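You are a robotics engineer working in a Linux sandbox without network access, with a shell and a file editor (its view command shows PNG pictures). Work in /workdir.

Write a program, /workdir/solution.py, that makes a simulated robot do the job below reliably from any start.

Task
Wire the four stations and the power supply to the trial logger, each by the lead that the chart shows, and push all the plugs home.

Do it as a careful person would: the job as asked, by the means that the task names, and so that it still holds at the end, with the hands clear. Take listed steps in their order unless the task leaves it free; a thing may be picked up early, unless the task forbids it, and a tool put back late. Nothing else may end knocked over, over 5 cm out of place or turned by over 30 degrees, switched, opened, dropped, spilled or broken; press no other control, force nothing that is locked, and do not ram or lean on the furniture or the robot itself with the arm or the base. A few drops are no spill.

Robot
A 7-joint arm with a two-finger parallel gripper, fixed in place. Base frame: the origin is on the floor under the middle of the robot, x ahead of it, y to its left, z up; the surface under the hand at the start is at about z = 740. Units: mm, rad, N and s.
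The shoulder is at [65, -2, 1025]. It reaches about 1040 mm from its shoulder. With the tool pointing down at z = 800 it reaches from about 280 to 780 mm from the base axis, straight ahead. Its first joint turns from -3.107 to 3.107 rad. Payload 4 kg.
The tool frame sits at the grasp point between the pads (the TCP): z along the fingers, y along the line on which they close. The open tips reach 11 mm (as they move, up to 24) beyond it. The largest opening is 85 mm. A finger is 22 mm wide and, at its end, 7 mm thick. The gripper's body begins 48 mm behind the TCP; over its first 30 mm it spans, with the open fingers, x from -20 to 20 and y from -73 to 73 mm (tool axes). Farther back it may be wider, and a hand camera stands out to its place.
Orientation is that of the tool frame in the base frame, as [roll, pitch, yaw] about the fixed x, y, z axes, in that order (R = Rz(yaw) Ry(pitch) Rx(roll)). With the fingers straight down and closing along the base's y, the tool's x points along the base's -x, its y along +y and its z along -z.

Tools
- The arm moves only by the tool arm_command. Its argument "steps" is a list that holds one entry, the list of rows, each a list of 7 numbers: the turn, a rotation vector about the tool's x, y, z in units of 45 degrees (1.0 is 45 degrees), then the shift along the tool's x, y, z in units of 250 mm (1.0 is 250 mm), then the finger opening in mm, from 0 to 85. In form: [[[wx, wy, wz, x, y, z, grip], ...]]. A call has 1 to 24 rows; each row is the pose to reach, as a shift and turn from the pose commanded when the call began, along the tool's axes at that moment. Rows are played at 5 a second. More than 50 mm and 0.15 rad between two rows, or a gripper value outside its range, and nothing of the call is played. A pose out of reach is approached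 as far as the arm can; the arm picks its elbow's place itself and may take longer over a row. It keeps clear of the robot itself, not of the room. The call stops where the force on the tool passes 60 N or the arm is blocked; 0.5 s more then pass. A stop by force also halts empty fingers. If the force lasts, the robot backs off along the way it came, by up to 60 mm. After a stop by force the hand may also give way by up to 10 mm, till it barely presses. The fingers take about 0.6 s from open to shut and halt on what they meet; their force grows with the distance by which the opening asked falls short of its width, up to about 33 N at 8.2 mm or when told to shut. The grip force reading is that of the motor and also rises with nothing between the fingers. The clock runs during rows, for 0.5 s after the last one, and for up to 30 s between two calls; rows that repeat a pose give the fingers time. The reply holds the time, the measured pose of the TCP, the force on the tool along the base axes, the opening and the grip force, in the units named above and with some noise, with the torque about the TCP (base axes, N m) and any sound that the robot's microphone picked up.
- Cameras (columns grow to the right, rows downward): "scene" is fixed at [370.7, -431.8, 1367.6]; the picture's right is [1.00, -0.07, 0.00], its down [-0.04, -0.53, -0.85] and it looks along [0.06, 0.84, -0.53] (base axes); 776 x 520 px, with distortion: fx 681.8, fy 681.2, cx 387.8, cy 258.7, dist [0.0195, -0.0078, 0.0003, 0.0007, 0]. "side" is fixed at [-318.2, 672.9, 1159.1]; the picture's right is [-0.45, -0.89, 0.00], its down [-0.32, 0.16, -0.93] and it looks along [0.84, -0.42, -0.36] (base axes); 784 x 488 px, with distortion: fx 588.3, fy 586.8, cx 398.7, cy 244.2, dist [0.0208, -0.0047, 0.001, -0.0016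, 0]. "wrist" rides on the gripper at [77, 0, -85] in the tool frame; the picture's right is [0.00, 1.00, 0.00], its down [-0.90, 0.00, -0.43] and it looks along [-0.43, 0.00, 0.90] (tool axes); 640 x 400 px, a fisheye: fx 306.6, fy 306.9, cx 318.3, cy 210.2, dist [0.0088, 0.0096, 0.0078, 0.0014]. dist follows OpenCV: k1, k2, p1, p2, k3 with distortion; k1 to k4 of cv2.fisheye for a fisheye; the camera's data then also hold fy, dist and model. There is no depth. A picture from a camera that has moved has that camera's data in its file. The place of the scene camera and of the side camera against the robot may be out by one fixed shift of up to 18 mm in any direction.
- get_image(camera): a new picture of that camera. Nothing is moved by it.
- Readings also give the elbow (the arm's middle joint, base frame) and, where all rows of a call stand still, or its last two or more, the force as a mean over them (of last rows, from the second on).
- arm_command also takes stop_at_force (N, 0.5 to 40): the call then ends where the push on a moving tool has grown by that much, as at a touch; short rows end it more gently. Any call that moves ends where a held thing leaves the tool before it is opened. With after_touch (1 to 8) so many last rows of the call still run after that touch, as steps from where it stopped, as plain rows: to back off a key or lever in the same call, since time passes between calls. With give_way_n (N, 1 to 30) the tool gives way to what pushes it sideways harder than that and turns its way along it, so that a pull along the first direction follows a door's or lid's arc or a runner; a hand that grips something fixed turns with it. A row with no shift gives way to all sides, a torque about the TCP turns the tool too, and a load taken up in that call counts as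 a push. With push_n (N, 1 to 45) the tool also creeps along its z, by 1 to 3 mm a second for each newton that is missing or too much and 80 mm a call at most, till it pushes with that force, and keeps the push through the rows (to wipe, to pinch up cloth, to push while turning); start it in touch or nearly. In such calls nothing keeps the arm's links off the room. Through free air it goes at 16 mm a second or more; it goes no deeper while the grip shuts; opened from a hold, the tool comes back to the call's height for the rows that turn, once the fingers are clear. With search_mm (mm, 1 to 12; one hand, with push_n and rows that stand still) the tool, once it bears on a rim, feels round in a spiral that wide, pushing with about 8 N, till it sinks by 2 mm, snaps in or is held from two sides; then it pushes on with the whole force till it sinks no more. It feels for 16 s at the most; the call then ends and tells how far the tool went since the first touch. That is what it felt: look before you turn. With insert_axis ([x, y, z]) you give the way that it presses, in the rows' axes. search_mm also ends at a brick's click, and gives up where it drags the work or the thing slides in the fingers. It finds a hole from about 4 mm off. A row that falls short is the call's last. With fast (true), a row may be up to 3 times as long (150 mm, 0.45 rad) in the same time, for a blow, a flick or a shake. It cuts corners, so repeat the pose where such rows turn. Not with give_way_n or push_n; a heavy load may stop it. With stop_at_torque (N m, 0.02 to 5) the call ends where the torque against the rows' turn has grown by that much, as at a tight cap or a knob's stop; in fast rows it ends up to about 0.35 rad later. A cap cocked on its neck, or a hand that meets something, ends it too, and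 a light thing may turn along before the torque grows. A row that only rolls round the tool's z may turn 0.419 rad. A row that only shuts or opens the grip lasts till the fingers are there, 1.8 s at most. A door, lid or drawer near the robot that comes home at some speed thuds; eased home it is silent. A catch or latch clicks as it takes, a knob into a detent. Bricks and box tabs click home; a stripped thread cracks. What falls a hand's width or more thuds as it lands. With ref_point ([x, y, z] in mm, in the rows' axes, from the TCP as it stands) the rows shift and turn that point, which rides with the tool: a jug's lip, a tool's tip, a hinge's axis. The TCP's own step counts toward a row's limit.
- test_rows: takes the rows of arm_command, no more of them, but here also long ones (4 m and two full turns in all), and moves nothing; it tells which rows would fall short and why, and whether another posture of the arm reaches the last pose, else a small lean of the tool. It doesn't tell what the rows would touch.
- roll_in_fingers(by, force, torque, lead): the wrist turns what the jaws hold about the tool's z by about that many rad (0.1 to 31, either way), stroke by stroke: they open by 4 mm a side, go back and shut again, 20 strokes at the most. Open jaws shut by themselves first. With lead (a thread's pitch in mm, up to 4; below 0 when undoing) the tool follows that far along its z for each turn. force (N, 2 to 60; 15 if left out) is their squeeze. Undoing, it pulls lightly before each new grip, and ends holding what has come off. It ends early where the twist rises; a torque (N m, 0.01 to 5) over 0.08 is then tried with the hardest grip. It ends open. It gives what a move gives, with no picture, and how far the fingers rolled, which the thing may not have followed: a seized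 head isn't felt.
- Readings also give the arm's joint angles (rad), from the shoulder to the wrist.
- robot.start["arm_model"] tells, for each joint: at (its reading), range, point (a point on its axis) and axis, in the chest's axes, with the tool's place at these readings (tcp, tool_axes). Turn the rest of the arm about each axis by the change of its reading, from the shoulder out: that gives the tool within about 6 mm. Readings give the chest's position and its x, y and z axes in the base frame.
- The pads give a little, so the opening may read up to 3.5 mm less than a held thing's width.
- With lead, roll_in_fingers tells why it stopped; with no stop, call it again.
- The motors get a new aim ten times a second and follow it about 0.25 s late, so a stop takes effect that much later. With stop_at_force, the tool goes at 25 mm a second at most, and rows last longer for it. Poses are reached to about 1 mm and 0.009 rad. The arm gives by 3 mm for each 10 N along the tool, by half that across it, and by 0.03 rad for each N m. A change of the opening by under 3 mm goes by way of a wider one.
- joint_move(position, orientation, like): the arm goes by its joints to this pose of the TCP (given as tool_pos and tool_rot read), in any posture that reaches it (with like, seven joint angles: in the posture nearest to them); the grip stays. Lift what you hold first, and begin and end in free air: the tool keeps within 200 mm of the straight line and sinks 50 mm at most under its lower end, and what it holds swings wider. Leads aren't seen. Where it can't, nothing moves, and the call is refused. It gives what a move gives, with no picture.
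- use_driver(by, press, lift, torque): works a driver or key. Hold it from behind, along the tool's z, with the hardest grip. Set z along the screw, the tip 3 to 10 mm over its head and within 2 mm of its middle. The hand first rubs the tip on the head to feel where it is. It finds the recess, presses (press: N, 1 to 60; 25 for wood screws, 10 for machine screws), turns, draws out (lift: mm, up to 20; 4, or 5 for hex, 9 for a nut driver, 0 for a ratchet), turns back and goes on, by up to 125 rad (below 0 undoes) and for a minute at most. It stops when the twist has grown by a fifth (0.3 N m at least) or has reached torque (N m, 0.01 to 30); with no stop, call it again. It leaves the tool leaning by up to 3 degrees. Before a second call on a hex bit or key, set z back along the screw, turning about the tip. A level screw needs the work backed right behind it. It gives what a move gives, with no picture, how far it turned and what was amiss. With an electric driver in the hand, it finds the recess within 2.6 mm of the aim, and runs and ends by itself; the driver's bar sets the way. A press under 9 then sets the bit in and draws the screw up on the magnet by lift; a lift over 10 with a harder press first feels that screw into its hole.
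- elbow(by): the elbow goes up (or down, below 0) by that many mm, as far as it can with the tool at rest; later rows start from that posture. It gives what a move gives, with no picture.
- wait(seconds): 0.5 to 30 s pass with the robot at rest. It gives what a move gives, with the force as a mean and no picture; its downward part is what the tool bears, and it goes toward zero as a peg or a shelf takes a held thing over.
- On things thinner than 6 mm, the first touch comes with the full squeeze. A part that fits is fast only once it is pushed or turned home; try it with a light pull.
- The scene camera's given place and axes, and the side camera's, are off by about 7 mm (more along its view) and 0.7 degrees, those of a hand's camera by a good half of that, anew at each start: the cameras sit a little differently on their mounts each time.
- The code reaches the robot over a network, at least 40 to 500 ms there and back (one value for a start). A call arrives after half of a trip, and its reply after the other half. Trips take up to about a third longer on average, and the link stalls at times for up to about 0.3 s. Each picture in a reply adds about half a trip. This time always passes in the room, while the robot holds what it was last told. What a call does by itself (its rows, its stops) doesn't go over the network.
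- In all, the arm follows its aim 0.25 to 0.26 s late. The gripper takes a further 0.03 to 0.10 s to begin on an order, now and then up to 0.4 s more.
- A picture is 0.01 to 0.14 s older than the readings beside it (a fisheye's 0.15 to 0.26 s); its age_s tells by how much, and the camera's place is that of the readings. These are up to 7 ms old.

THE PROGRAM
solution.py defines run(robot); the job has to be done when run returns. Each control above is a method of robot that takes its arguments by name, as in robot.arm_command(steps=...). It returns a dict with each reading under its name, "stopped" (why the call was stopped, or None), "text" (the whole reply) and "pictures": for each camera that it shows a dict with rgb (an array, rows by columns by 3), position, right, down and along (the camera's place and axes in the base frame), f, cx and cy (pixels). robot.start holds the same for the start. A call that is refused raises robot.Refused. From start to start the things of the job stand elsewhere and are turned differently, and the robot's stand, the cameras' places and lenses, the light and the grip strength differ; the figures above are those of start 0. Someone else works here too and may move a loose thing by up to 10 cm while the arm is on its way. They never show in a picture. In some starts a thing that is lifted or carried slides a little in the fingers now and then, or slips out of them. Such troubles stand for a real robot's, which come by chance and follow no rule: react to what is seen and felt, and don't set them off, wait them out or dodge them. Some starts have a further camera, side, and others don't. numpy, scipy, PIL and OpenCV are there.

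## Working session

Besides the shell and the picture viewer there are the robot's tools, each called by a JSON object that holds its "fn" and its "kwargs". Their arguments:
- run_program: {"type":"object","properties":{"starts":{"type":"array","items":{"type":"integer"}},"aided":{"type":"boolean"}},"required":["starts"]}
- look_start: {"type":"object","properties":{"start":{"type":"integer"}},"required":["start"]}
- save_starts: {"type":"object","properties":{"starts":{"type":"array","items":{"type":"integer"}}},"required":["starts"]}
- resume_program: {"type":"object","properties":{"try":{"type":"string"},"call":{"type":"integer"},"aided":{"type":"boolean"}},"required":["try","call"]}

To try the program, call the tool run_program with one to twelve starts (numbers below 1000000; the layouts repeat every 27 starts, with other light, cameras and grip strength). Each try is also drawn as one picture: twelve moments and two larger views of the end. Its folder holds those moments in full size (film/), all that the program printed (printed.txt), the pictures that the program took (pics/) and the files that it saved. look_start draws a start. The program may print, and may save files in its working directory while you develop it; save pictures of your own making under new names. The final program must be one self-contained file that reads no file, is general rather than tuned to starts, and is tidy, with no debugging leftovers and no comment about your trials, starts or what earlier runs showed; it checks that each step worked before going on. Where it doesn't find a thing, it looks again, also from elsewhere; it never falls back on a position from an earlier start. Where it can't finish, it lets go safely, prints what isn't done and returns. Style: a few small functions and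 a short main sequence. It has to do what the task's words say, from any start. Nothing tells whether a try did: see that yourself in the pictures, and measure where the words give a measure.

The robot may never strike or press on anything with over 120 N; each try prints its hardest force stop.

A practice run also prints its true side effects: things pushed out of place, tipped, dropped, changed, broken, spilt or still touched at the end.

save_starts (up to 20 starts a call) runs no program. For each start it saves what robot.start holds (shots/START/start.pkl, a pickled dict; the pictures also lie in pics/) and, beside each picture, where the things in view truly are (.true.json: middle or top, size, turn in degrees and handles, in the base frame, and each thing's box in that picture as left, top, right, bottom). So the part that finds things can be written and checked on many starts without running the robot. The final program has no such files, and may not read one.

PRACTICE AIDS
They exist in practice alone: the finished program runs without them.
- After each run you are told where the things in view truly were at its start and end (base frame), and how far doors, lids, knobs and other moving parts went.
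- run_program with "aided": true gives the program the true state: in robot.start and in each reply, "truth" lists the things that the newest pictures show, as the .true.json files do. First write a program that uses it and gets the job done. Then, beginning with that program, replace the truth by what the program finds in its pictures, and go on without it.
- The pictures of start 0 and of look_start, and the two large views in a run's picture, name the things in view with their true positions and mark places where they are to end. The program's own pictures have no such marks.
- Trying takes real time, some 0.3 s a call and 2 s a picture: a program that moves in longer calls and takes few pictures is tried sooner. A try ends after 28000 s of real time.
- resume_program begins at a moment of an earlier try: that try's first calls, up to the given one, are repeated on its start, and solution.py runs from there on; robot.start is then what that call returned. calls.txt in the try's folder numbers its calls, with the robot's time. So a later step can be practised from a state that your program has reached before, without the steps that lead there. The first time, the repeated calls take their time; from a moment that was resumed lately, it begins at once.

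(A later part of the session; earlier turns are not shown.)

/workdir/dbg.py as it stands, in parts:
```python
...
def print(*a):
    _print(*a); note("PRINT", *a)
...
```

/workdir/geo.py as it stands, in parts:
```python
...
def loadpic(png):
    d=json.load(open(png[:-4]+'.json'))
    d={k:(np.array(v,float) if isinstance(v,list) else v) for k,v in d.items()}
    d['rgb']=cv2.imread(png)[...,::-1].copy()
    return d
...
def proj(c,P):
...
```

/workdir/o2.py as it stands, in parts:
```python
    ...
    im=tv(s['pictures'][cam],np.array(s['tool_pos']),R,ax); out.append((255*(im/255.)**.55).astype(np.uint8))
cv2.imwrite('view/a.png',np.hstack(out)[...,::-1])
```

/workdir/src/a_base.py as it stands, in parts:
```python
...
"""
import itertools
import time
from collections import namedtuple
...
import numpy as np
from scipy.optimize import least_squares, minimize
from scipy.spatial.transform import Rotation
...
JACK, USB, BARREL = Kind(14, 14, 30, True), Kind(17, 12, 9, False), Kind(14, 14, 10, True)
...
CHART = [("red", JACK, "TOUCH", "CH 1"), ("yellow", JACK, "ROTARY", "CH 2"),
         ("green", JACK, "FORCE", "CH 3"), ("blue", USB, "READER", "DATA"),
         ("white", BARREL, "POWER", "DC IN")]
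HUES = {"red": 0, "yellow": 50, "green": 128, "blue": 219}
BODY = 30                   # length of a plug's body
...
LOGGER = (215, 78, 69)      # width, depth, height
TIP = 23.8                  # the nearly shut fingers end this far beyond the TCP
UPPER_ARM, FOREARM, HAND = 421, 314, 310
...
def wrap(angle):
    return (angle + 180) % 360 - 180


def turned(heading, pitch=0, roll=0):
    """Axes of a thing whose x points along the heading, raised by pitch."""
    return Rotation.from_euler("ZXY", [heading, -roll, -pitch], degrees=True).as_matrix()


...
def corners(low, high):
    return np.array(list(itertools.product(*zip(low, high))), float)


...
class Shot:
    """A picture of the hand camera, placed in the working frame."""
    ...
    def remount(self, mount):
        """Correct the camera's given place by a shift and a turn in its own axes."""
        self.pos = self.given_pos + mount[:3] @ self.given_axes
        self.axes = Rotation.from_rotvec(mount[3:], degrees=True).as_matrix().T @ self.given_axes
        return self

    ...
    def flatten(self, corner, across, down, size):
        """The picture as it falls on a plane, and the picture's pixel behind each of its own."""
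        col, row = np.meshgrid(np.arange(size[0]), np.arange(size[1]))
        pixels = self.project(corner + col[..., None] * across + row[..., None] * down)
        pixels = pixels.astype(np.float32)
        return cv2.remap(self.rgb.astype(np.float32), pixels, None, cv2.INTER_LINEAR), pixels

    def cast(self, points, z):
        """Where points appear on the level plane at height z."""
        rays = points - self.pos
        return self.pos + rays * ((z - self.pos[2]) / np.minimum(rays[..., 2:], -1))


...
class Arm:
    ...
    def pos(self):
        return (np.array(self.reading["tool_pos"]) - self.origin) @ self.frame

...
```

```bash
cd /workdir; ls runs; cut -c1-200 runs/*_start5/log.txt
```

```text
003_start0
004_start0
005_start0
008_start0
008_start5
008_start8
REPOSE find_logger t14 p[   0.1 -100.2  269.8] a[90.2 25.   0.3] F[-0.4 -0.4 -0.1] gap 85.2 q[-0.3  1.1 -1.9  1.8 -1.8 -1.5 -0.8]   
SHOT 1 find_logger
move<face<calibrate t18 p[ -0.5 -50.1 121.5] a[90.1 37.9 -0.2] F[ 0.  -0.1  0.1] gap 85.2 q[-0.3  1.4 -1.6  2.1 -1.2 -1.2 -1.1]   
SHOT 2 face<calibrate
move<face<calibrate t21 p[ 13.8 -22.8 131.1] a[122.   22.   -0.1] F[-0.4 -0.4  0.1] gap 85.2 q[-0.2  1.3 -1.6  1.6 -1.8 -1.2 -0. ]   
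SHOT 3 face<calibrate
move<face<calibrate t24 p[ 42.4 -12.8 125. ] a[ 99.7  18.1 -24.9] F[ 0.4 -0.3  0.4] gap 85.2 q[-0.3  1.4 -1.6  1.3 -2.1 -1.3 -0.1]   
SHOT 4 face<calibrate
move<face<calibrate t27 p[  0.3   4.6 135.4] a[89.9  3.  -0.1] F[0.6 0.  0.1] gap 85.2 q[ 0.1  1.2 -1.4  1.2 -2.  -1.5 -0.5]   
SHOT 5 face<calibrate
move<face<calibrate t29 p[-41.5 -11.2 125.6] a[79.9 17.9 25. ] F[-1.1 -0.6 -0.6] gap 85.2 q[ 0.4  1.1 -1.1  1.6 -1.7 -1.5 -1.1]   
SHOT 6 face<calibrate
move<face<calibrate t32 p[-15.3 -23.4 131.2] a[58.4 22.1 -0.1] F[-0.   0.1  0. ] gap 85.2 q[ 0.1  1.  -1.3  1.7 -1.7 -1.2 -1.5]   
SHOT 7 face<calibrate
move<find_stations t34 p[-23.1 -58.  159. ] a[58.4 22.1 -0.1] F[-0.4  0.1 -1.3] gap 85.2 q[-0.   1.  -1.4  1.8 -1.7 -1.2 -1.5]   
move<face<find_stations t37 p[270.3  -0.8 134.8] a[89.8 34.8 14.9] F[0.4 0.5 0.1] gap 85.2 q[-0.5  1.2 -1.3  1.6 -1.5 -0.8 -0.3]   
SHOT 8 face<find_stations
move<find_stations t40 p[272.  -61.2 162. ] a[89.8 34.8 14.9] F[ 0.6 -0.1 -0.5] gap 85.2 q[-0.6  1.1 -1.4  1.7 -1.6 -0.8 -0.3]   
move<face<find_stations t44 p[-249.3   10.4  140.6] a[90.1 35.1 -0.1] F[-0.1 -0.3 -0.6] gap 85.2 q[ 0.4  1.1 -1.3  1.8 -1.4 -1.1 -1.5]   
SHOT 9 face<find_stations
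PRINT origin [551.3 340.2 739.6] moved [ 6.8 -5.9 -0.4] 44.99 mount [-3.48, 0.19, 0.41, -0.11, -0.57, -0.31] st [[-304.9, 66.9], [-204.8, 67.0], [200.1, 67.1], [300.3, 67.1], [400.1, 67.1]] t 44.5
set_grip t48 p[-251.1   10.1  139.6] a[90.1 35.  -0.1] F[ 0.1  0.1 -0. ] gap 85.2 q[ 0.4  1.1 -1.3  1.8 -1.4 -1.1 -1.5]   
move<travel t49 p[-255.2    9.5  205.7] a[90.1 35.  -0.1] F[-0.1 -1.1 -0.3] gap 85.2 q[ 0.4  1.  -1.4  1.7 -1.5 -1.2 -1.4]   
move<travel t50 p[-170.2  -48.7  251.9] a[90.  15.1  0.1] F[1.  0.  0.2] gap 85.2 q[ 0.2  1.  -1.6  1.5 -2.  -1.5 -1. ]   
SHOT 10 
move<travel t53 p[  1.3 -54.3 249.1] a[90.1 15.1  0.1] F[-0.6 -0.3  0.5] gap 85.2 q[-0.1  1.  -1.7  1.5 -2.  -1.5 -0.6]   
SHOT 11 
move<travel t56 p[171.9 -50.8 248.8] a[89.7 14.9 -0.3] F[0.9 0.1 0.2] gap 85.2 q[-0.3  1.1 -1.7  1.2 -1.9 -1.5 -0.2]   
SHOT 12 
```

```bash
cd /workdir; cat > dev.py <<'E'
import pickle,json,glob,os,sys
exec(''.join(open(f).read() for f in sorted(glob.glob('/workdir/src/*.py'))))
np.set_printoptions(precision=1,suppress=True,linewidth=200)
def load(f):
    d=pickle.load(open(f,'rb')); d['data']['rgb']=cv2.imdecode(d['data']['png'],1)
    s=Shot(d['data'],d['origin'],d['frame']).remount(d['mount']); s.d=d; return s
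def truth_plugs(things,origin,frame):
    out=[]
    things=things['things'] if isinstance(things,dict) else things
    for t in things or []:
        if t['name'].endswith(' plug'):
            h=t['yaw']+90; c=np.array(t['centre'])-(t['size'][2]/2-25)*turned(h)[:,0]
            out.append((t['name'][:-5],(c-origin)@frame,wrap(h-np.degrees(np.arctan2(frame[1,0],frame[0,0])))))
    return out
LG=pickle.load(open('/workdir/lg.pkl','rb'))
def layout(i):
    o=np.r_[LG[i%27][0],740]; fr=turned(-45); P={}
    for f in glob.glob(f'/workdir/shots/{i}/pics/*.true.json'):
        for c,p,h in truth_plugs(json.load(open(f)),o,fr): P[c,tuple(p.round())]=(c,p,h)
    return o,fr,sorted(P.values(),key=lambda p:(p[0],p[1][1]))
E
cat > t1.py <<'E'
from dev import *
print(LG[0][0],LG[5][0],LG[8][0])
B=[((-107.5,0),(107.5,78))]+[((x-33,67),(x+33,142)) for x in (-305,-205,200,300,400)]
for i in range(27):
    o,fr,P=layout(i); s=''
    for c,p,h in P:
        d=min(np.linalg.norm(np.maximum(0,np.maximum(np.array(a)-p[:2],p[:2]-b))) for a,b in B)
        if d<60 or p[1]<-175 or abs(wrap(h-90))>105: s+=f' {c[0]}({p[0]:.0f},{p[1]:.0f},{h:.0f}|{d:.0f})'
    print(i,o[:2].round(),len(P),s)
s=load('runs/008_start0/s009.pkl'); s2=load('runs/008_start0/s008.pkl')
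ims=[]
for s,x0 in ((s,-400),(s2,120)):
    f,_=s.flatten(np.array([x0,104,200.]),X*.5,-Z*.5,(700,400)); f=f.astype(np.uint8).copy()
    for z in range(0,200,20): cv2.line(f,(0,(200-z)*2),(700,(200-z)*2),(255,0,255),1); cv2.putText(f,str(z),(0,(200-z)*2),0,.4,(255,255,0))
    ims.append(f)
cv2.imwrite('view/a.png',np.vstack([np.hstack(ims),np.hstack([np.pad(load(f'runs/008_start0/s0{k}.pkl').rgb,((0,0),(0,60),(0,0))) for k in (10,12)])])[...,::-1])
E
python3 t1.py
```

```text
[446.9 372.9] [554.9 351.9] [486.9 272.9]
0 [447. 373.] 10  r(-72,-38,-4|38) w(173,-15,-161|67) w(160,18,-161|50) y(-189,29,-10|38)
1 [444. 367.] 10  r(-103,-35,1|35) w(42,-123,-162|123) w(31,-89,-162|89) y(-199,34,-10|33)
2 [546. 265.] 10  r(-40,-33,6|33) w(95,-37,-168|37) y(-185,27,6|40)
3 [513. 304.] 10  r(-75,-51,-80|51) r(-75,-14,-68|14) y(-203,42,16|25)
4 [447. 307.] 10  b(79,-163,-164|163) r(-114,-46,-1|46) w(155,-33,164|58) w(164,4,166|57) y(-207,19,7|48)
5 [555. 352.] 10  b(85,-182,-177|182) r(-62,-49,-6|49) y(-177,24,-10|43)
6 [556. 279.] 10  b(37,-161,-156|161) b(22,-127,-156|127) r(-28,-37,-5|37) w(122,-48,179|50) y(-193,13,2|54)
7 [592. 225.] 10  r(-62,-39,5|39) w(66,-37,171|37) y(-95,135,-12|57)
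8 [487. 273.] 10  r(-64,-42,-2|42) w(48,-85,-163|85) w(38,-50,-163|50) y(-204,13,-7|54)
9 [549. 268.] 10  r(-57,-33,-9|33) w(155,-12,169|49) w(162,23,169|44) y(-174,29,2|38)
10 [549. 346.] 10  r(-64,-34,7|34) w(173,11,173|56) y(-173,20,-1|47)
11 [478. 261.] 10  b(162,-143,-157|153) b(151,-113,-163|121) r(-38,-58,-18|58) r(-41,-17,-10|17) w(139,-29,-171|43) y(-214,37,10|30)
12 [478. 342.] 10  g(-57,-154,-18|154) g(-46,-121,-18|121) r(-16,-36,-8|36) w(83,-37,159|37) y(-186,16,2|51)
13 [534. 376.] 10  r(-79,-43,-6|43) w(115,-52,164|53) y(-217,-17,-26|84) y(-201,16,-26|51)
14 [511. 306.] 10  r(-109,-39,-3|39) w(114,-39,168|39) y(-202,20,14|47)
15 [486. 280.] 10  r(-62,-53,0|53) w(74,-46,-175|46) y(-178,-17,-22|72) y(-164,16,-22|52)
16 [441. 301.] 10  r(-91,-33,-3|33) w(117,-67,-146|68) w(97,-37,-146|37) y(-185,34,-10|33)
17 [547. 261.] 10  g(-134,-108,-21|111) r(-100,-35,-2|35) w(78,-44,161|44) y(-205,14,0|53) y(-206,50,0|17)
18 [484. 336.] 10  w(5,-25,178|25) y(-206,41,6|26)
19 [516. 373.] 10  b(126,-122,-164|124) r(-142,-37,-3|51) w(143,-37,148|51) y(-38,-29,20|29)
20 [541. 375.] 10  g(-94,-172,-19|172) r(-89,-60,16|60) w(140,-32,170|46) w(147,3,170|40) y(-174,14,-1|53)
21 [520. 297.] 10  b(152,-156,-158|162) b(138,-122,-158|126) g(-175,-118,-19|136) r(-69,-42,4|42) w(158,-32,-175|59) w(155,4,-175|47) y(-61,131,4|53)
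22 [513. 373.] 10  r(-97,-40,-1|40) w(80,-29,-176|29) y(-159,-6,-4|52) y(-157,30,-4|39)
23 [447. 307.] 10  r(-46,-38,-11|38) w(40,-51,179|51) y(-168,33,-4|35)
24 [519. 307.] 10  b(153,-161,-157|167) b(139,-128,-157|132) r(-90,-44,4|44) y(-201,37,5|30)
25 [490. 330.] 10  r(-117,-42,4|43) w(139,-73,-156|79) w(125,-40,-156|44) y(-183,38,-5|29)
26 [562. 336.] 10  r(-127,-45,0|49) w(102,-37,176|37) y(-180,29,-9|38)
```

View /workdir/view/a.png

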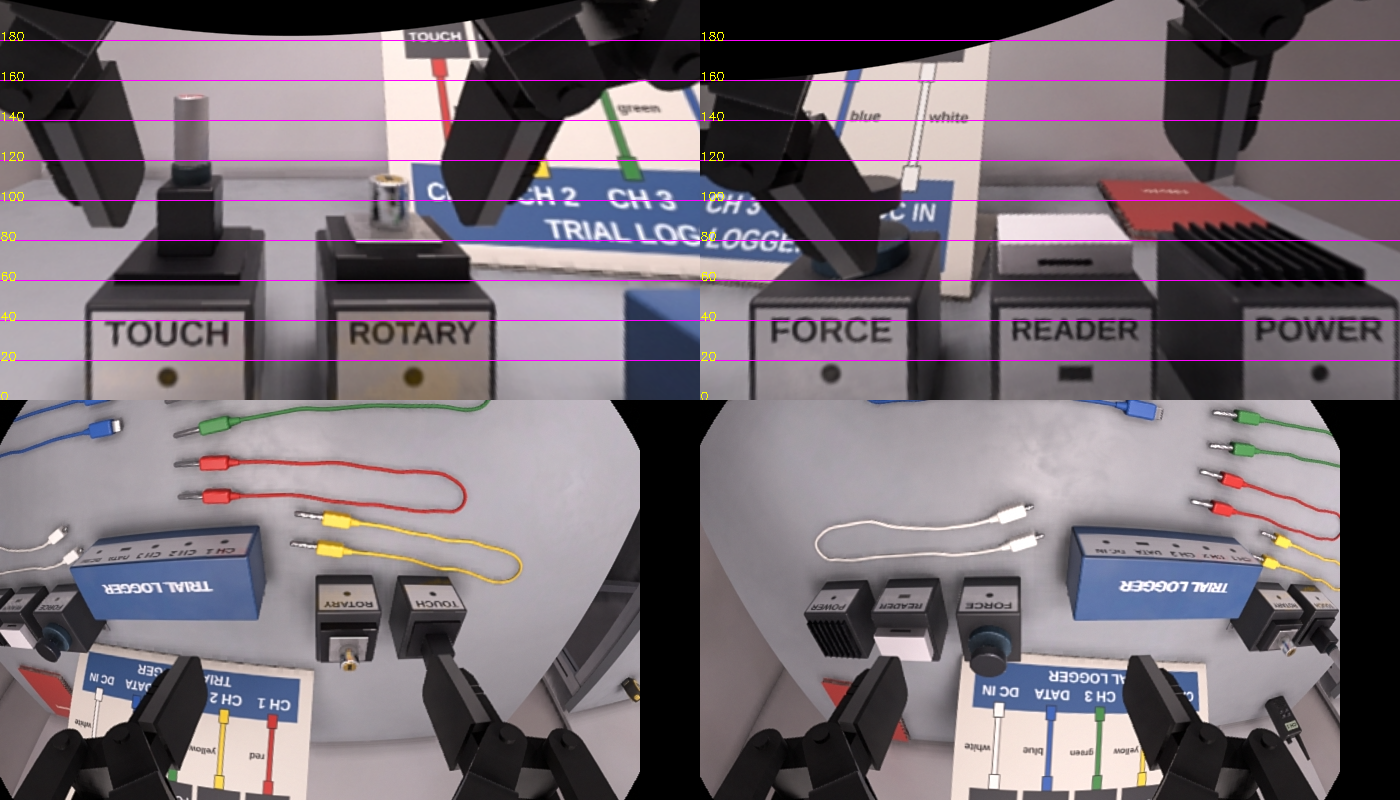

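```bash
cd /workdir; cat > t2.py <<'E'
from dev import *
import geo
ims=[]
for i in (3,7,11,17,21,22,18,24,19):
    o,fr,P=layout(i)
    c=geo.loadpic(f'shots/{i}/pics/000_scene.png')
    xs,ys=np.meshgrid(np.arange(-600,600,2.),np.arange(350,-450,-2.))
    W=o+np.dstack([xs,ys,0*xs])@fr.T
    px=geo.proj(c,W).astype(np.float32); im=cv2.remap(c['rgb'],px,None,cv2.INTER_LINEAR)
    for y in (-200,0,200): cv2.line(im,(0,(350-y)//2),(600,(350-y)//2),(255,0,255),1)
    cv2.putText(im,str(i),(3,14),0,.5,(255,255,0)); ims.append(im)
cv2.imwrite('view/a.png',np.vstack([np.hstack(ims[i:i+3]) for i in (0,3,6)])[...,::-1])
s=''
for i in range(27):
    o,fr,P=layout(i)
    for f in glob.glob(f'shots/{i}/pics/*.true.json'):
        T=[t for t in json.load(open(f))['things'] if 'chart' in t['name']]
        if T: s+=f" {i}:{((np.array(T[0]['centre'])-o)@fr).round()[:2]}{T[0]['yaw']+45}"; last=T[0]; break
print(s); print(last if s else '')
E
python3 t2.py
```

```text
 11:[-64. 315.]-10.0
{'name': 'wiring chart', 'centre': [656.0, 529.0, 873.0], 'size': [420.0, 193.0, 265.0], 'yaw': -55.0, 'tilt': 0, 'foot_top_z': [740.0, 1005.0], 'box': [303, 220, 650, 489]}
```

View /workdir/view/a.png

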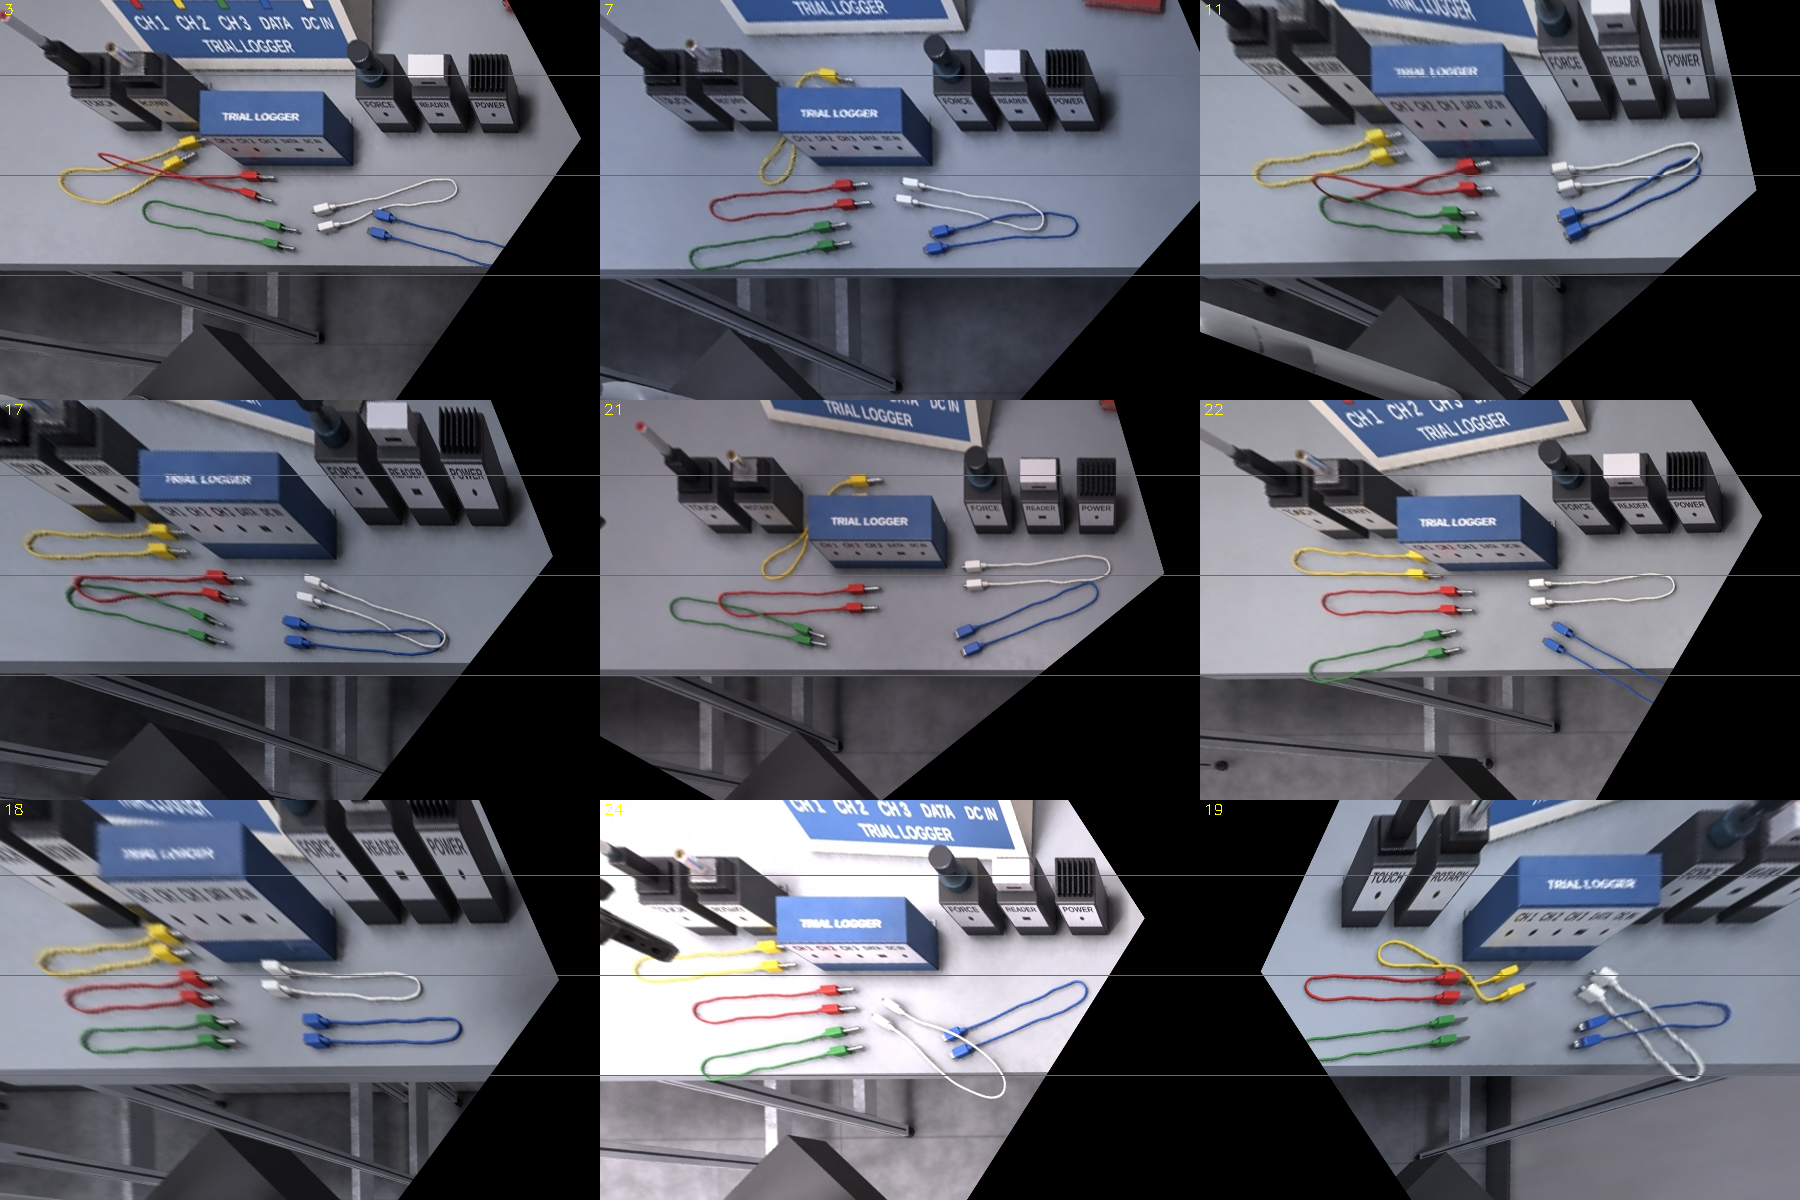

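```bash
cd /workdir; cat > src/c_vision.py <<'E'
# ---------------------------------------------------------------- leads

Plug = namedtuple("Plug", "colour pos heading score")


class View:
    """A picture flattened onto the level plane at height z and sorted into the leads' colours."""
    CORNER, SIZE = np.array([-580, -260]), (1160, 480)

    def __init__(self, shot, boxes, z=7):
        self.shot, self.z = shot, z
        rgb, pixels = shot.flatten(np.r_[self.CORNER, z], X, Y, self.SIZE)
        hidden = np.uint8((np.abs(pixels - [320, 200]) > [305, 197]).any(2))
        for box in boxes:
            outline = shot.cast(corners(*box), z)[:, :2] - self.CORNER
            cv2.fillConvexPoly(hidden, cv2.convexHull(np.int32(outline.clip(-9999, 9999))), 1)
        seen = cv2.dilate(hidden, np.ones((5, 5))) == 0
        near = np.linalg.norm(pixels - [320, 130], axis=2) < 200
        near[:TABLE_EDGE + 15 - self.CORNER[1]] = False
        rgb /= np.median(rgb[seen & near], axis=0)
        hue, saturation, value = cv2.split(cv2.cvtColor(rgb, cv2.COLOR_RGB2HSV))
        grey, plain = rgb.mean(2), seen & (saturation < 0.2)
        level = np.ones_like(grey)
        for low, high, size in ((0.55, 1.8, 71), (0.8, 1.12, 41), (0.85, 1.08, 31)):
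            table = np.float32(plain & (grey > low * level) & (grey < high * level))
            level = (cv2.blur(grey * table, (size, size)) + 0.02 * level) / (cv2.blur(table, (size, size)) + 0.02)
        vivid = np.clip((saturation - 0.18) / 0.2, 0, 1) * (seen & (value > 0.25 * level))
        self.masks = {colour: vivid * (np.abs(wrap(hue - h)) < 24) for colour, h in HUES.items()}
        self.masks["white"] = np.clip((grey / level - 1.06) / 0.1, 0, 1) * plain
        self.litter = np.max(list(self.masks.values()), axis=0)

    def read(self, image, points):
        """The values of one of the view's images at these places."""
        col, row = np.moveaxis(points[..., :2] - self.CORNER, -1, 0)
        return map_coordinates(image, [row, col], order=1)

    def match(self, colour, pos, heading):
        """How well a plug at this place covers its colour, and no more than that: 1 at best."""
        points, weights = outline_weights(KINDS[colour])
        return self.read(self.masks[colour], pos[:2] + points @ turned(heading)[:2, :2].T) @ weights

    def fit(self, colour, pos):
        """The best-matching plug near a place."""
        starts = [(*pos[:2] + shift * turned(heading)[:2, 0], heading)
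                  for heading in range(0, 360, 15) for shift in (-7, 0, 7)]
        start = max(starts, key=lambda s: self.match(colour, np.array(s), s[2]))
        fits = [minimize(lambda s: -self.match(colour, s, s[2]), s, method="Nelder-Mead", options={
            "initial_simplex": s + np.vstack([np.zeros(3), np.diag([3, 3, 8])]), "xatol": 0.1})
                for s in (np.array(start), np.add(start, [0, 0, 180]))]
        best = min(fits, key=lambda f: f.fun)
        return Plug(colour, np.r_[best.x[:2], KINDS[colour].height / 2], wrap(best.x[2]), -best.fun)

    def plugs(self, colour):
        """Everything of this colour that looks like a plug, the best match first."""
        blobs, found = cv2.GaussianBlur(self.masks[colour], (0, 0), 4), []
        for _ in range(8):
            _, strength, _, at = cv2.minMaxLoc(blobs)
            if strength < 0.55:
                break
            cv2.circle(blobs, at, 14, 0, -1)
            found.append(self.fit(colour, self.CORNER + at))
        return distinct([plug for plug in found if plug.score > 0.45])


@functools.cache
def outline_weights(kind):
    """Points in and round a plug seen from above, and what its colour counts at each."""
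    points = np.dstack(np.meshgrid(np.arange(-35.5, 20), np.arange(-11.5, 12))).reshape(-1, 2)
    along, across = points[:, 0], np.abs(points[:, 1])
    beyond = np.maximum(np.abs(along) - BODY / 2, across - kind.width / 2)
    tail = (along < -BODY / 2) & (across < np.interp(along, [-26, -24, -15], [2, 3, 4.5]))
    inside = (beyond < 0) | tail
    around = ~inside & (beyond < 4.5) & ((along < 0) | (across > 3) | (kind is JACK))
    used = inside | around
    return points[used], (inside / inside.sum() - around / around.sum())[used]


def distinct(plugs):
    """The best match of each group that lies on one spot."""
    kept = []
    for plug in sorted(plugs, key=lambda p: -p.score):
        if all(np.linalg.norm(plug.pos - other.pos) > 13 for other in kept):
            kept.append(plug)
    return kept


def fixtures(stations):
    """Boxes (low corner, high corner) round the logger, the stations and the leaning chart."""
    boxes = [[(-LOGGER[0] / 2, 0, 0), (LOGGER[0] / 2, *LOGGER[1:])]]
    for x, y, _ in stations:
        boxes += [[(x - half, y + 38 - half - front, 0), (x + half, y + 76, top)]
                  for half, front, top in ((34, 4, 70), (28, 0, 112), (12, 0, 152))]
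    boxes += [[(-330, 220 + 0.4 * z, 0), (330, 450, z + 40)] for z in range(0, 280, 40)]
    return np.array(boxes, float)


E
python3 - <<'E'
s=open('/workdir/src/a_base.py').read()
s=s.replace('import itertools\n','import functools\nimport itertools\n').replace('from scipy.optimize','from scipy.ndimage import map_coordinates\nfrom scipy.optimize')
s=s.replace('HUES = ','KINDS = {colour: kind for colour, kind, _, _ in CHART}\nHUES = ')
s=s.replace('TIP = 23.8','TABLE_EDGE = -205\nTIP = 23.8')
open('/workdir/src/a_base.py','w').write(s)
E
cat >> dev.py <<'E'
ST=[np.array([x,67,40.]) for x in (-305,-205,200,300,400)]
COL=dict(red=(255,0,0),yellow=(255,255,0),green=(0,255,0),blue=(60,90,255),white=(255,255,255))
def paint(v,plugs=()):
    rgb,_=v.shot.flatten(np.r_[v.CORNER,v.z],X,Y,v.SIZE)
    m=sum(v.masks[c][...,None]*COL[c] for c in COL).clip(0,255).astype(np.uint8).copy()
    for p in plugs:
        a=p.pos[:2]-v.CORNER; cv2.line(m,tuple(map(int,a)),tuple(map(int,a+40*turned(p.heading)[:2,0])),(255,0,255),1)
    return rgb.astype(np.uint8)[::-1],m[::-1]
E
cat > t3.py <<'E'
from dev import *
ims=[]
for st in (0,5,8):
  for k in (10,11,12):
    s=load(f'runs/008_start{st}/s0{k}.pkl'); t=time.time(); v=View(s,fixtures(ST)); P=[p for c in KINDS for p in v.plugs(c)]; t=time.time()-t
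    T=[]
    for f in glob.glob(f'/workdir/shots/{st}/pics/*.true.json'): T+=truth_plugs(json.load(open(f)),s.d['origin'],s.d['frame'])
    o=''
    for p in P:
        c,q,h=min([x for x in T if x[0]==p.colour],key=lambda x:np.linalg.norm(x[1]-p.pos)); e=(p.pos-q)@turned(h)
        o+=f' {c[0]}{p.score:.2f}({e[0]:.1f},{e[1]:.1f},{wrap(p.heading-h):.0f})'
    print(st,k,f'{t:.1f}s',o)
    if k==11+(st==5)-(st==8): ims.append(np.hstack(paint(v,P)))
cv2.imwrite('view/a.png',cv2.resize(np.vstack(ims),None,fx=.75,fy=.75,interpolation=cv2.INTER_AREA)[...,::-1])
E
python3 t3.py
```

```text
0 10 2.5s  r0.78(0.5,1.4,2) r0.68(1.4,1.5,2) y0.60(-0.4,-1.7,-2) y0.57(0.1,-3.2,-2) y0.53(-140.5,-2.8,1) y0.51(-35.8,-2.0,-174) y0.50(-22.2,-0.3,-165) g0.89(0.2,1.0,0) b0.76(0.3,-0.3,1) w0.87(-2.9,0.1,-0) w0.82(-3.7,-0.1,1) w0.78(-104.0,-159.6,161)
0 11 1.4s  r0.80(-1.8,1.1,-0) r0.72(-0.8,1.0,-0) y0.57(1.4,-1.2,-1) y0.56(1.5,-2.5,-1) y0.52(-11.7,2.7,10) y0.49(-248.1,-6.1,-158) g0.90(-1.8,1.4,0) w0.88(-1.5,-0.9,-1) w0.86(-2.4,-2.1,-2) w0.69(-80.8,-168.2,155)
0 12 1.3s  r0.75(0.1,1.1,-1) r0.68(0.1,1.0,-1) y0.61(3.8,-2.6,-5) y0.60(-11.8,2.8,8) y0.60(3.0,0.4,-1) y0.59(-16.3,1.4,171) y0.54(-145.4,1.1,180) g0.85(-2.1,1.9,0) g0.85(-2.1,1.7,0) b0.72(2.3,-3.0,4) w0.88(0.3,-2.1,-3) w0.86(-0.1,-3.3,-3)
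5 10 1.2s  r0.77(1.3,1.3,1) r0.66(1.3,2.5,2) y0.57(-1.2,4.0,5) y0.53(-35.4,-1.0,-170) y0.53(-0.4,5.3,6) y0.51(-22.0,1.7,-170) y0.48(-246.0,-0.0,-166) g0.87(-0.0,0.7,1) b0.72(-0.6,-1.1,1) b0.55(-11.5,-5.2,-8) w0.86(-1.3,-2.8,-3) w0.82(-1.2,-2.4,-4)
5 11 1.1s  r0.79(-0.8,0.5,-0) r0.70(-1.1,1.0,0) y0.58(1.0,-1.4,-1) y0.56(1.9,-2.0,-1) y0.53(-45.2,-2.1,-172) y0.53(-14.9,3.6,10) y0.53(-21.8,2.0,-175) y0.49(-248.1,-3.1,-158) g0.90(-1.6,0.2,-0) b0.63(-0.9,-2.7,-3) w0.92(1.2,-1.5,-1) w0.90(1.6,-1.5,-2)
5 12 1.1s  r0.75(-0.3,0.4,-1) r0.66(-0.7,0.7,-1) y0.66(-15.9,3.5,10) y0.58(2.4,-0.3,-2) y0.57(-24.2,1.8,176) y0.53(-48.2,-1.6,-172) g0.86(-2.9,-0.1,-1) g0.84(-2.9,-0.0,-1) w0.92(4.3,-0.7,0) w0.92(4.5,-0.7,-1)
8 10 1.4s  r0.76(1.3,0.4,2) r0.67(1.2,1.4,2) y0.59(-0.1,-1.5,-2) y0.55(-0.4,4.6,5) y0.49(-20.5,1.0,168) y0.46(-250.7,-2.6,-155) y0.46(-217.5,7.8,7) g0.88(1.4,0.6,0) g0.53(6.8,2.1,-10) b0.74(1.0,-0.2,-0) b0.73(1.0,-0.8,-1) w0.90(-1.7,-0.6,-0) w0.86(-1.9,-0.8,-0) w0.79(-14.1,-251.5,-19) w0.48(-116.3,-219.1,-174)
8 11 1.4s  r0.78(-0.5,0.8,0) r0.68(-0.8,1.3,2) y0.58(1.6,-0.8,-0) y0.56(1.6,-1.0,-2) y0.53(-12.1,3.4,7) y0.51(-23.9,3.1,-171) y0.48(-249.8,-1.7,-155) g0.86(-0.4,0.9,-0) b0.83(0.1,-0.8,-1) w0.92(-0.2,-1.7,-1) w0.88(-0.2,-2.0,-2) w0.76(-19.9,-249.4,-19) w0.50(-96.5,-211.1,156)
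8 12 1.4s  r0.72(0.0,0.9,-1) r0.62(-0.6,0.2,-2) y0.58(3.0,-0.3,1) y0.57(-17.9,1.7,169) y0.56(3.1,-0.5,-1) y0.54(-23.8,3.7,-173) g0.86(-1.5,1.8,0) g0.84(-1.1,1.4,0) b0.85(1.1,-0.8,-1) w0.89(2.7,-3.0,-2) w0.85(2.7,-3.3,-3) w0.78(-19.1,-249.9,-20) w0.54(-93.5,-213.0,158)
```

View /workdir/view/a.png

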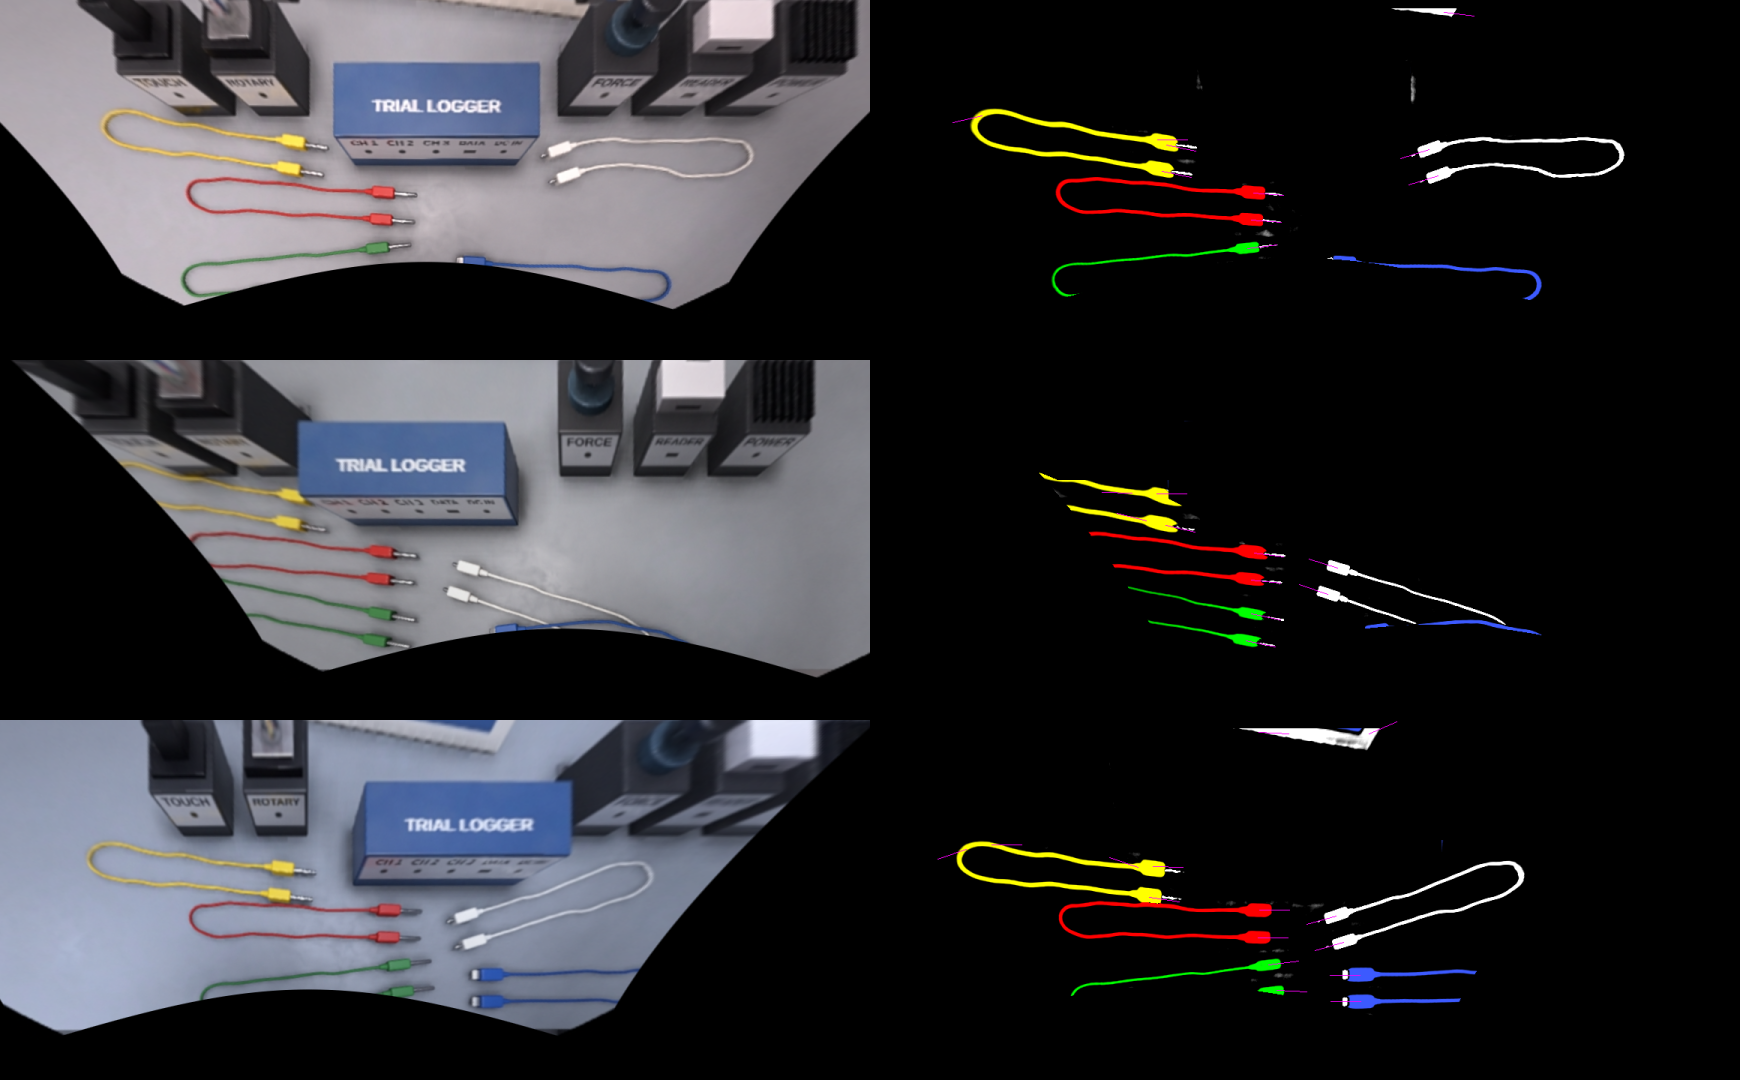

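```bash
cd /workdir; python3 - <<'E'
import pickle,cv2,numpy as np
ims=[]
for k in ('r2_pre','r2_shut','r2_lift','r2_front','r2_touch','r2_home','r2_done','b2_lift','b2_front','b2_home'):
    im=pickle.load(open(f'runs/005_start0/{k}.pkl','rb'))['rgb'][150:390,240:400,::-1]
    im=cv2.resize(im,None,fx=2,fy=2,interpolation=cv2.INTER_CUBIC); cv2.putText(im,k,(3,14),0,.5,(0,255,255)); ims.append(im)
cv2.imwrite('view/a.png',np.vstack([np.hstack(ims[:5]),np.hstack(ims[5:])]))
E
cut -c1-210 runs/005_start0/printed.txt | grep -n -A12 "rel touch" | head -16
```

```text
53:rel touch      t69 unz [-304.13   16.19   18.7 ] F [ 0.07 -0.35 -0.3 ] T [ 0.08 -0.01  0.03] gap 14.1 32.8 q [-1.2  1.4  1.2  1.8] ['stops so far1, the hardest at 67 N', "stopped in row 7the force on the tool c
54-rel search     t77 unz [-304.41   44.19   20.7 ] F [-0.1 -8.1  1.8] T [ 0.15  0.01 -0.04] gap 14.1 32.4 q [-1.2  1.3  1.2  1.9] ['the tool went since the first touch[8.2, 8.6, 1.0]', 'heardsnap', 'stops so far1
55-wait           t78 unz [-304.41   44.19   20.7 ] F [-0.91  0.95 -0.53] T [ 0.18  0.01 -0.04] gap 14.1 33.2 q [-1.2  1.3  1.2  1.9] ['stops so far1, the hardest at 67 N'] stops so far: 1, the hardest at 67 N
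56-rel back       t79 unz [-304.27   44.05   20.5 ] F [-2.34  8.82 -2.65] T [0.24 0.01 0.07] gap 14.1 32.9 q [-1.1  1.3  1.2  1.9] ['stops so far1, the hardest at 67 N'] stops so far: 1, the hardest at 67 N
57-rel open       t81 unz [-304.34   43.98   20.5 ] F [-0.18 -0.13 -0.33] T [-0.   -0.01 -0.01] gap 30.0 0.1 q [-1.1  1.3  1.2  1.9] ['stops so far1, the hardest at 67 N'] stops so far: 1, the hardest at 67 N
58-go up          t82 unz [-304.06   31.4    71.7 ] F [-0.35 -0.64 -0.1 ] T [-0.04  0.06 -0.01] gap 30.0 0.0 q [-1.2  1.3  1.3  1.9] ['stops so far1, the hardest at 67 N'] stops so far: 1, the hardest at 67 N
59-wait           t83 unz [-304.34   31.4    71.3 ] F [ 0.01 -0.15  0.13] T [-0.01 -0.01 -0.02] gap 30.0 0.0 q [-1.2  1.3  1.3  1.9] ['stops so far1, the hardest at 67 N'] stops so far: 1, the hardest at 67 N
60-go             t86 unz [   0.35 -101.61  199.3 ] F [-0.71  0.28 -0.1 ] T [0.01 0.03 0.01] gap 30.0 0.0 q [-1.6  0.9  1.5  2.3] ['stops so far1, the hardest at 67 N'] stops so far: 1, the hardest at 67 N
61-wait           t87 unz [  -0.21 -101.19  199.2 ] F [-0.04  0.06  0.09] T [0.06 0.   0.02] gap 30.0 0.1 q [-1.6  0.9  1.5  2.3] ['stops so far1, the hardest at 67 N'] stops so far: 1, the hardest at 67 N
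62-  truth red [-304.62   50.95    0.  ] 45.0 89 [773.0, 788.0]
63-  truth red [-156.94  -41.58  -33.  ] -45.0 90 [740.0, 754.0]
64-joint_move     t103 unz [ -0.21 -99.91 230.1 ] F [-0.    0.28  1.  ] T [-0.01  0.01 -0.01] gap 30.0 0.0 q [-1.8 -2.1 -1.8 -0.9] ['stops so far1, the hardest at 67 N'] stops so far: 1, the hardest at 67 N
65-wait           t104 unz [ -0.07 -99.91 230.2 ] F [ 0.09 -0.11 -0.06] T [ 0.01  0.01 -0.03] gap 30.0 0.0 q [-1.8 -2.1 -1.8 -0.9] ['stops so far1, the hardest at 67 N'] stops so far: 1, the hardest at 67 N
--
109:rel touch      t158 unz [302.5   35.07  23.9 ] F [0.14 0.57 0.8 ] T [ 0.01  0.02 -0.06] gap 17.0 32.7 q [-1.8 -1.5 -1.5 -0.2] ['stops so far1, the hardest at 67 N', "stopped in row 6the force on the tool change
110-rel search     t163 unz [300.8   45.68  23.1 ] F [-0.95 -8.53  0.63] T [-0.03 -0.03 -0.03] gap 16.8 32.5 q [-1.8 -1.5 -1.6 -0.2] ['the tool went since the first touch[5.5, 8.6, 0.0]', 'heardsnap', 'stops so far
```

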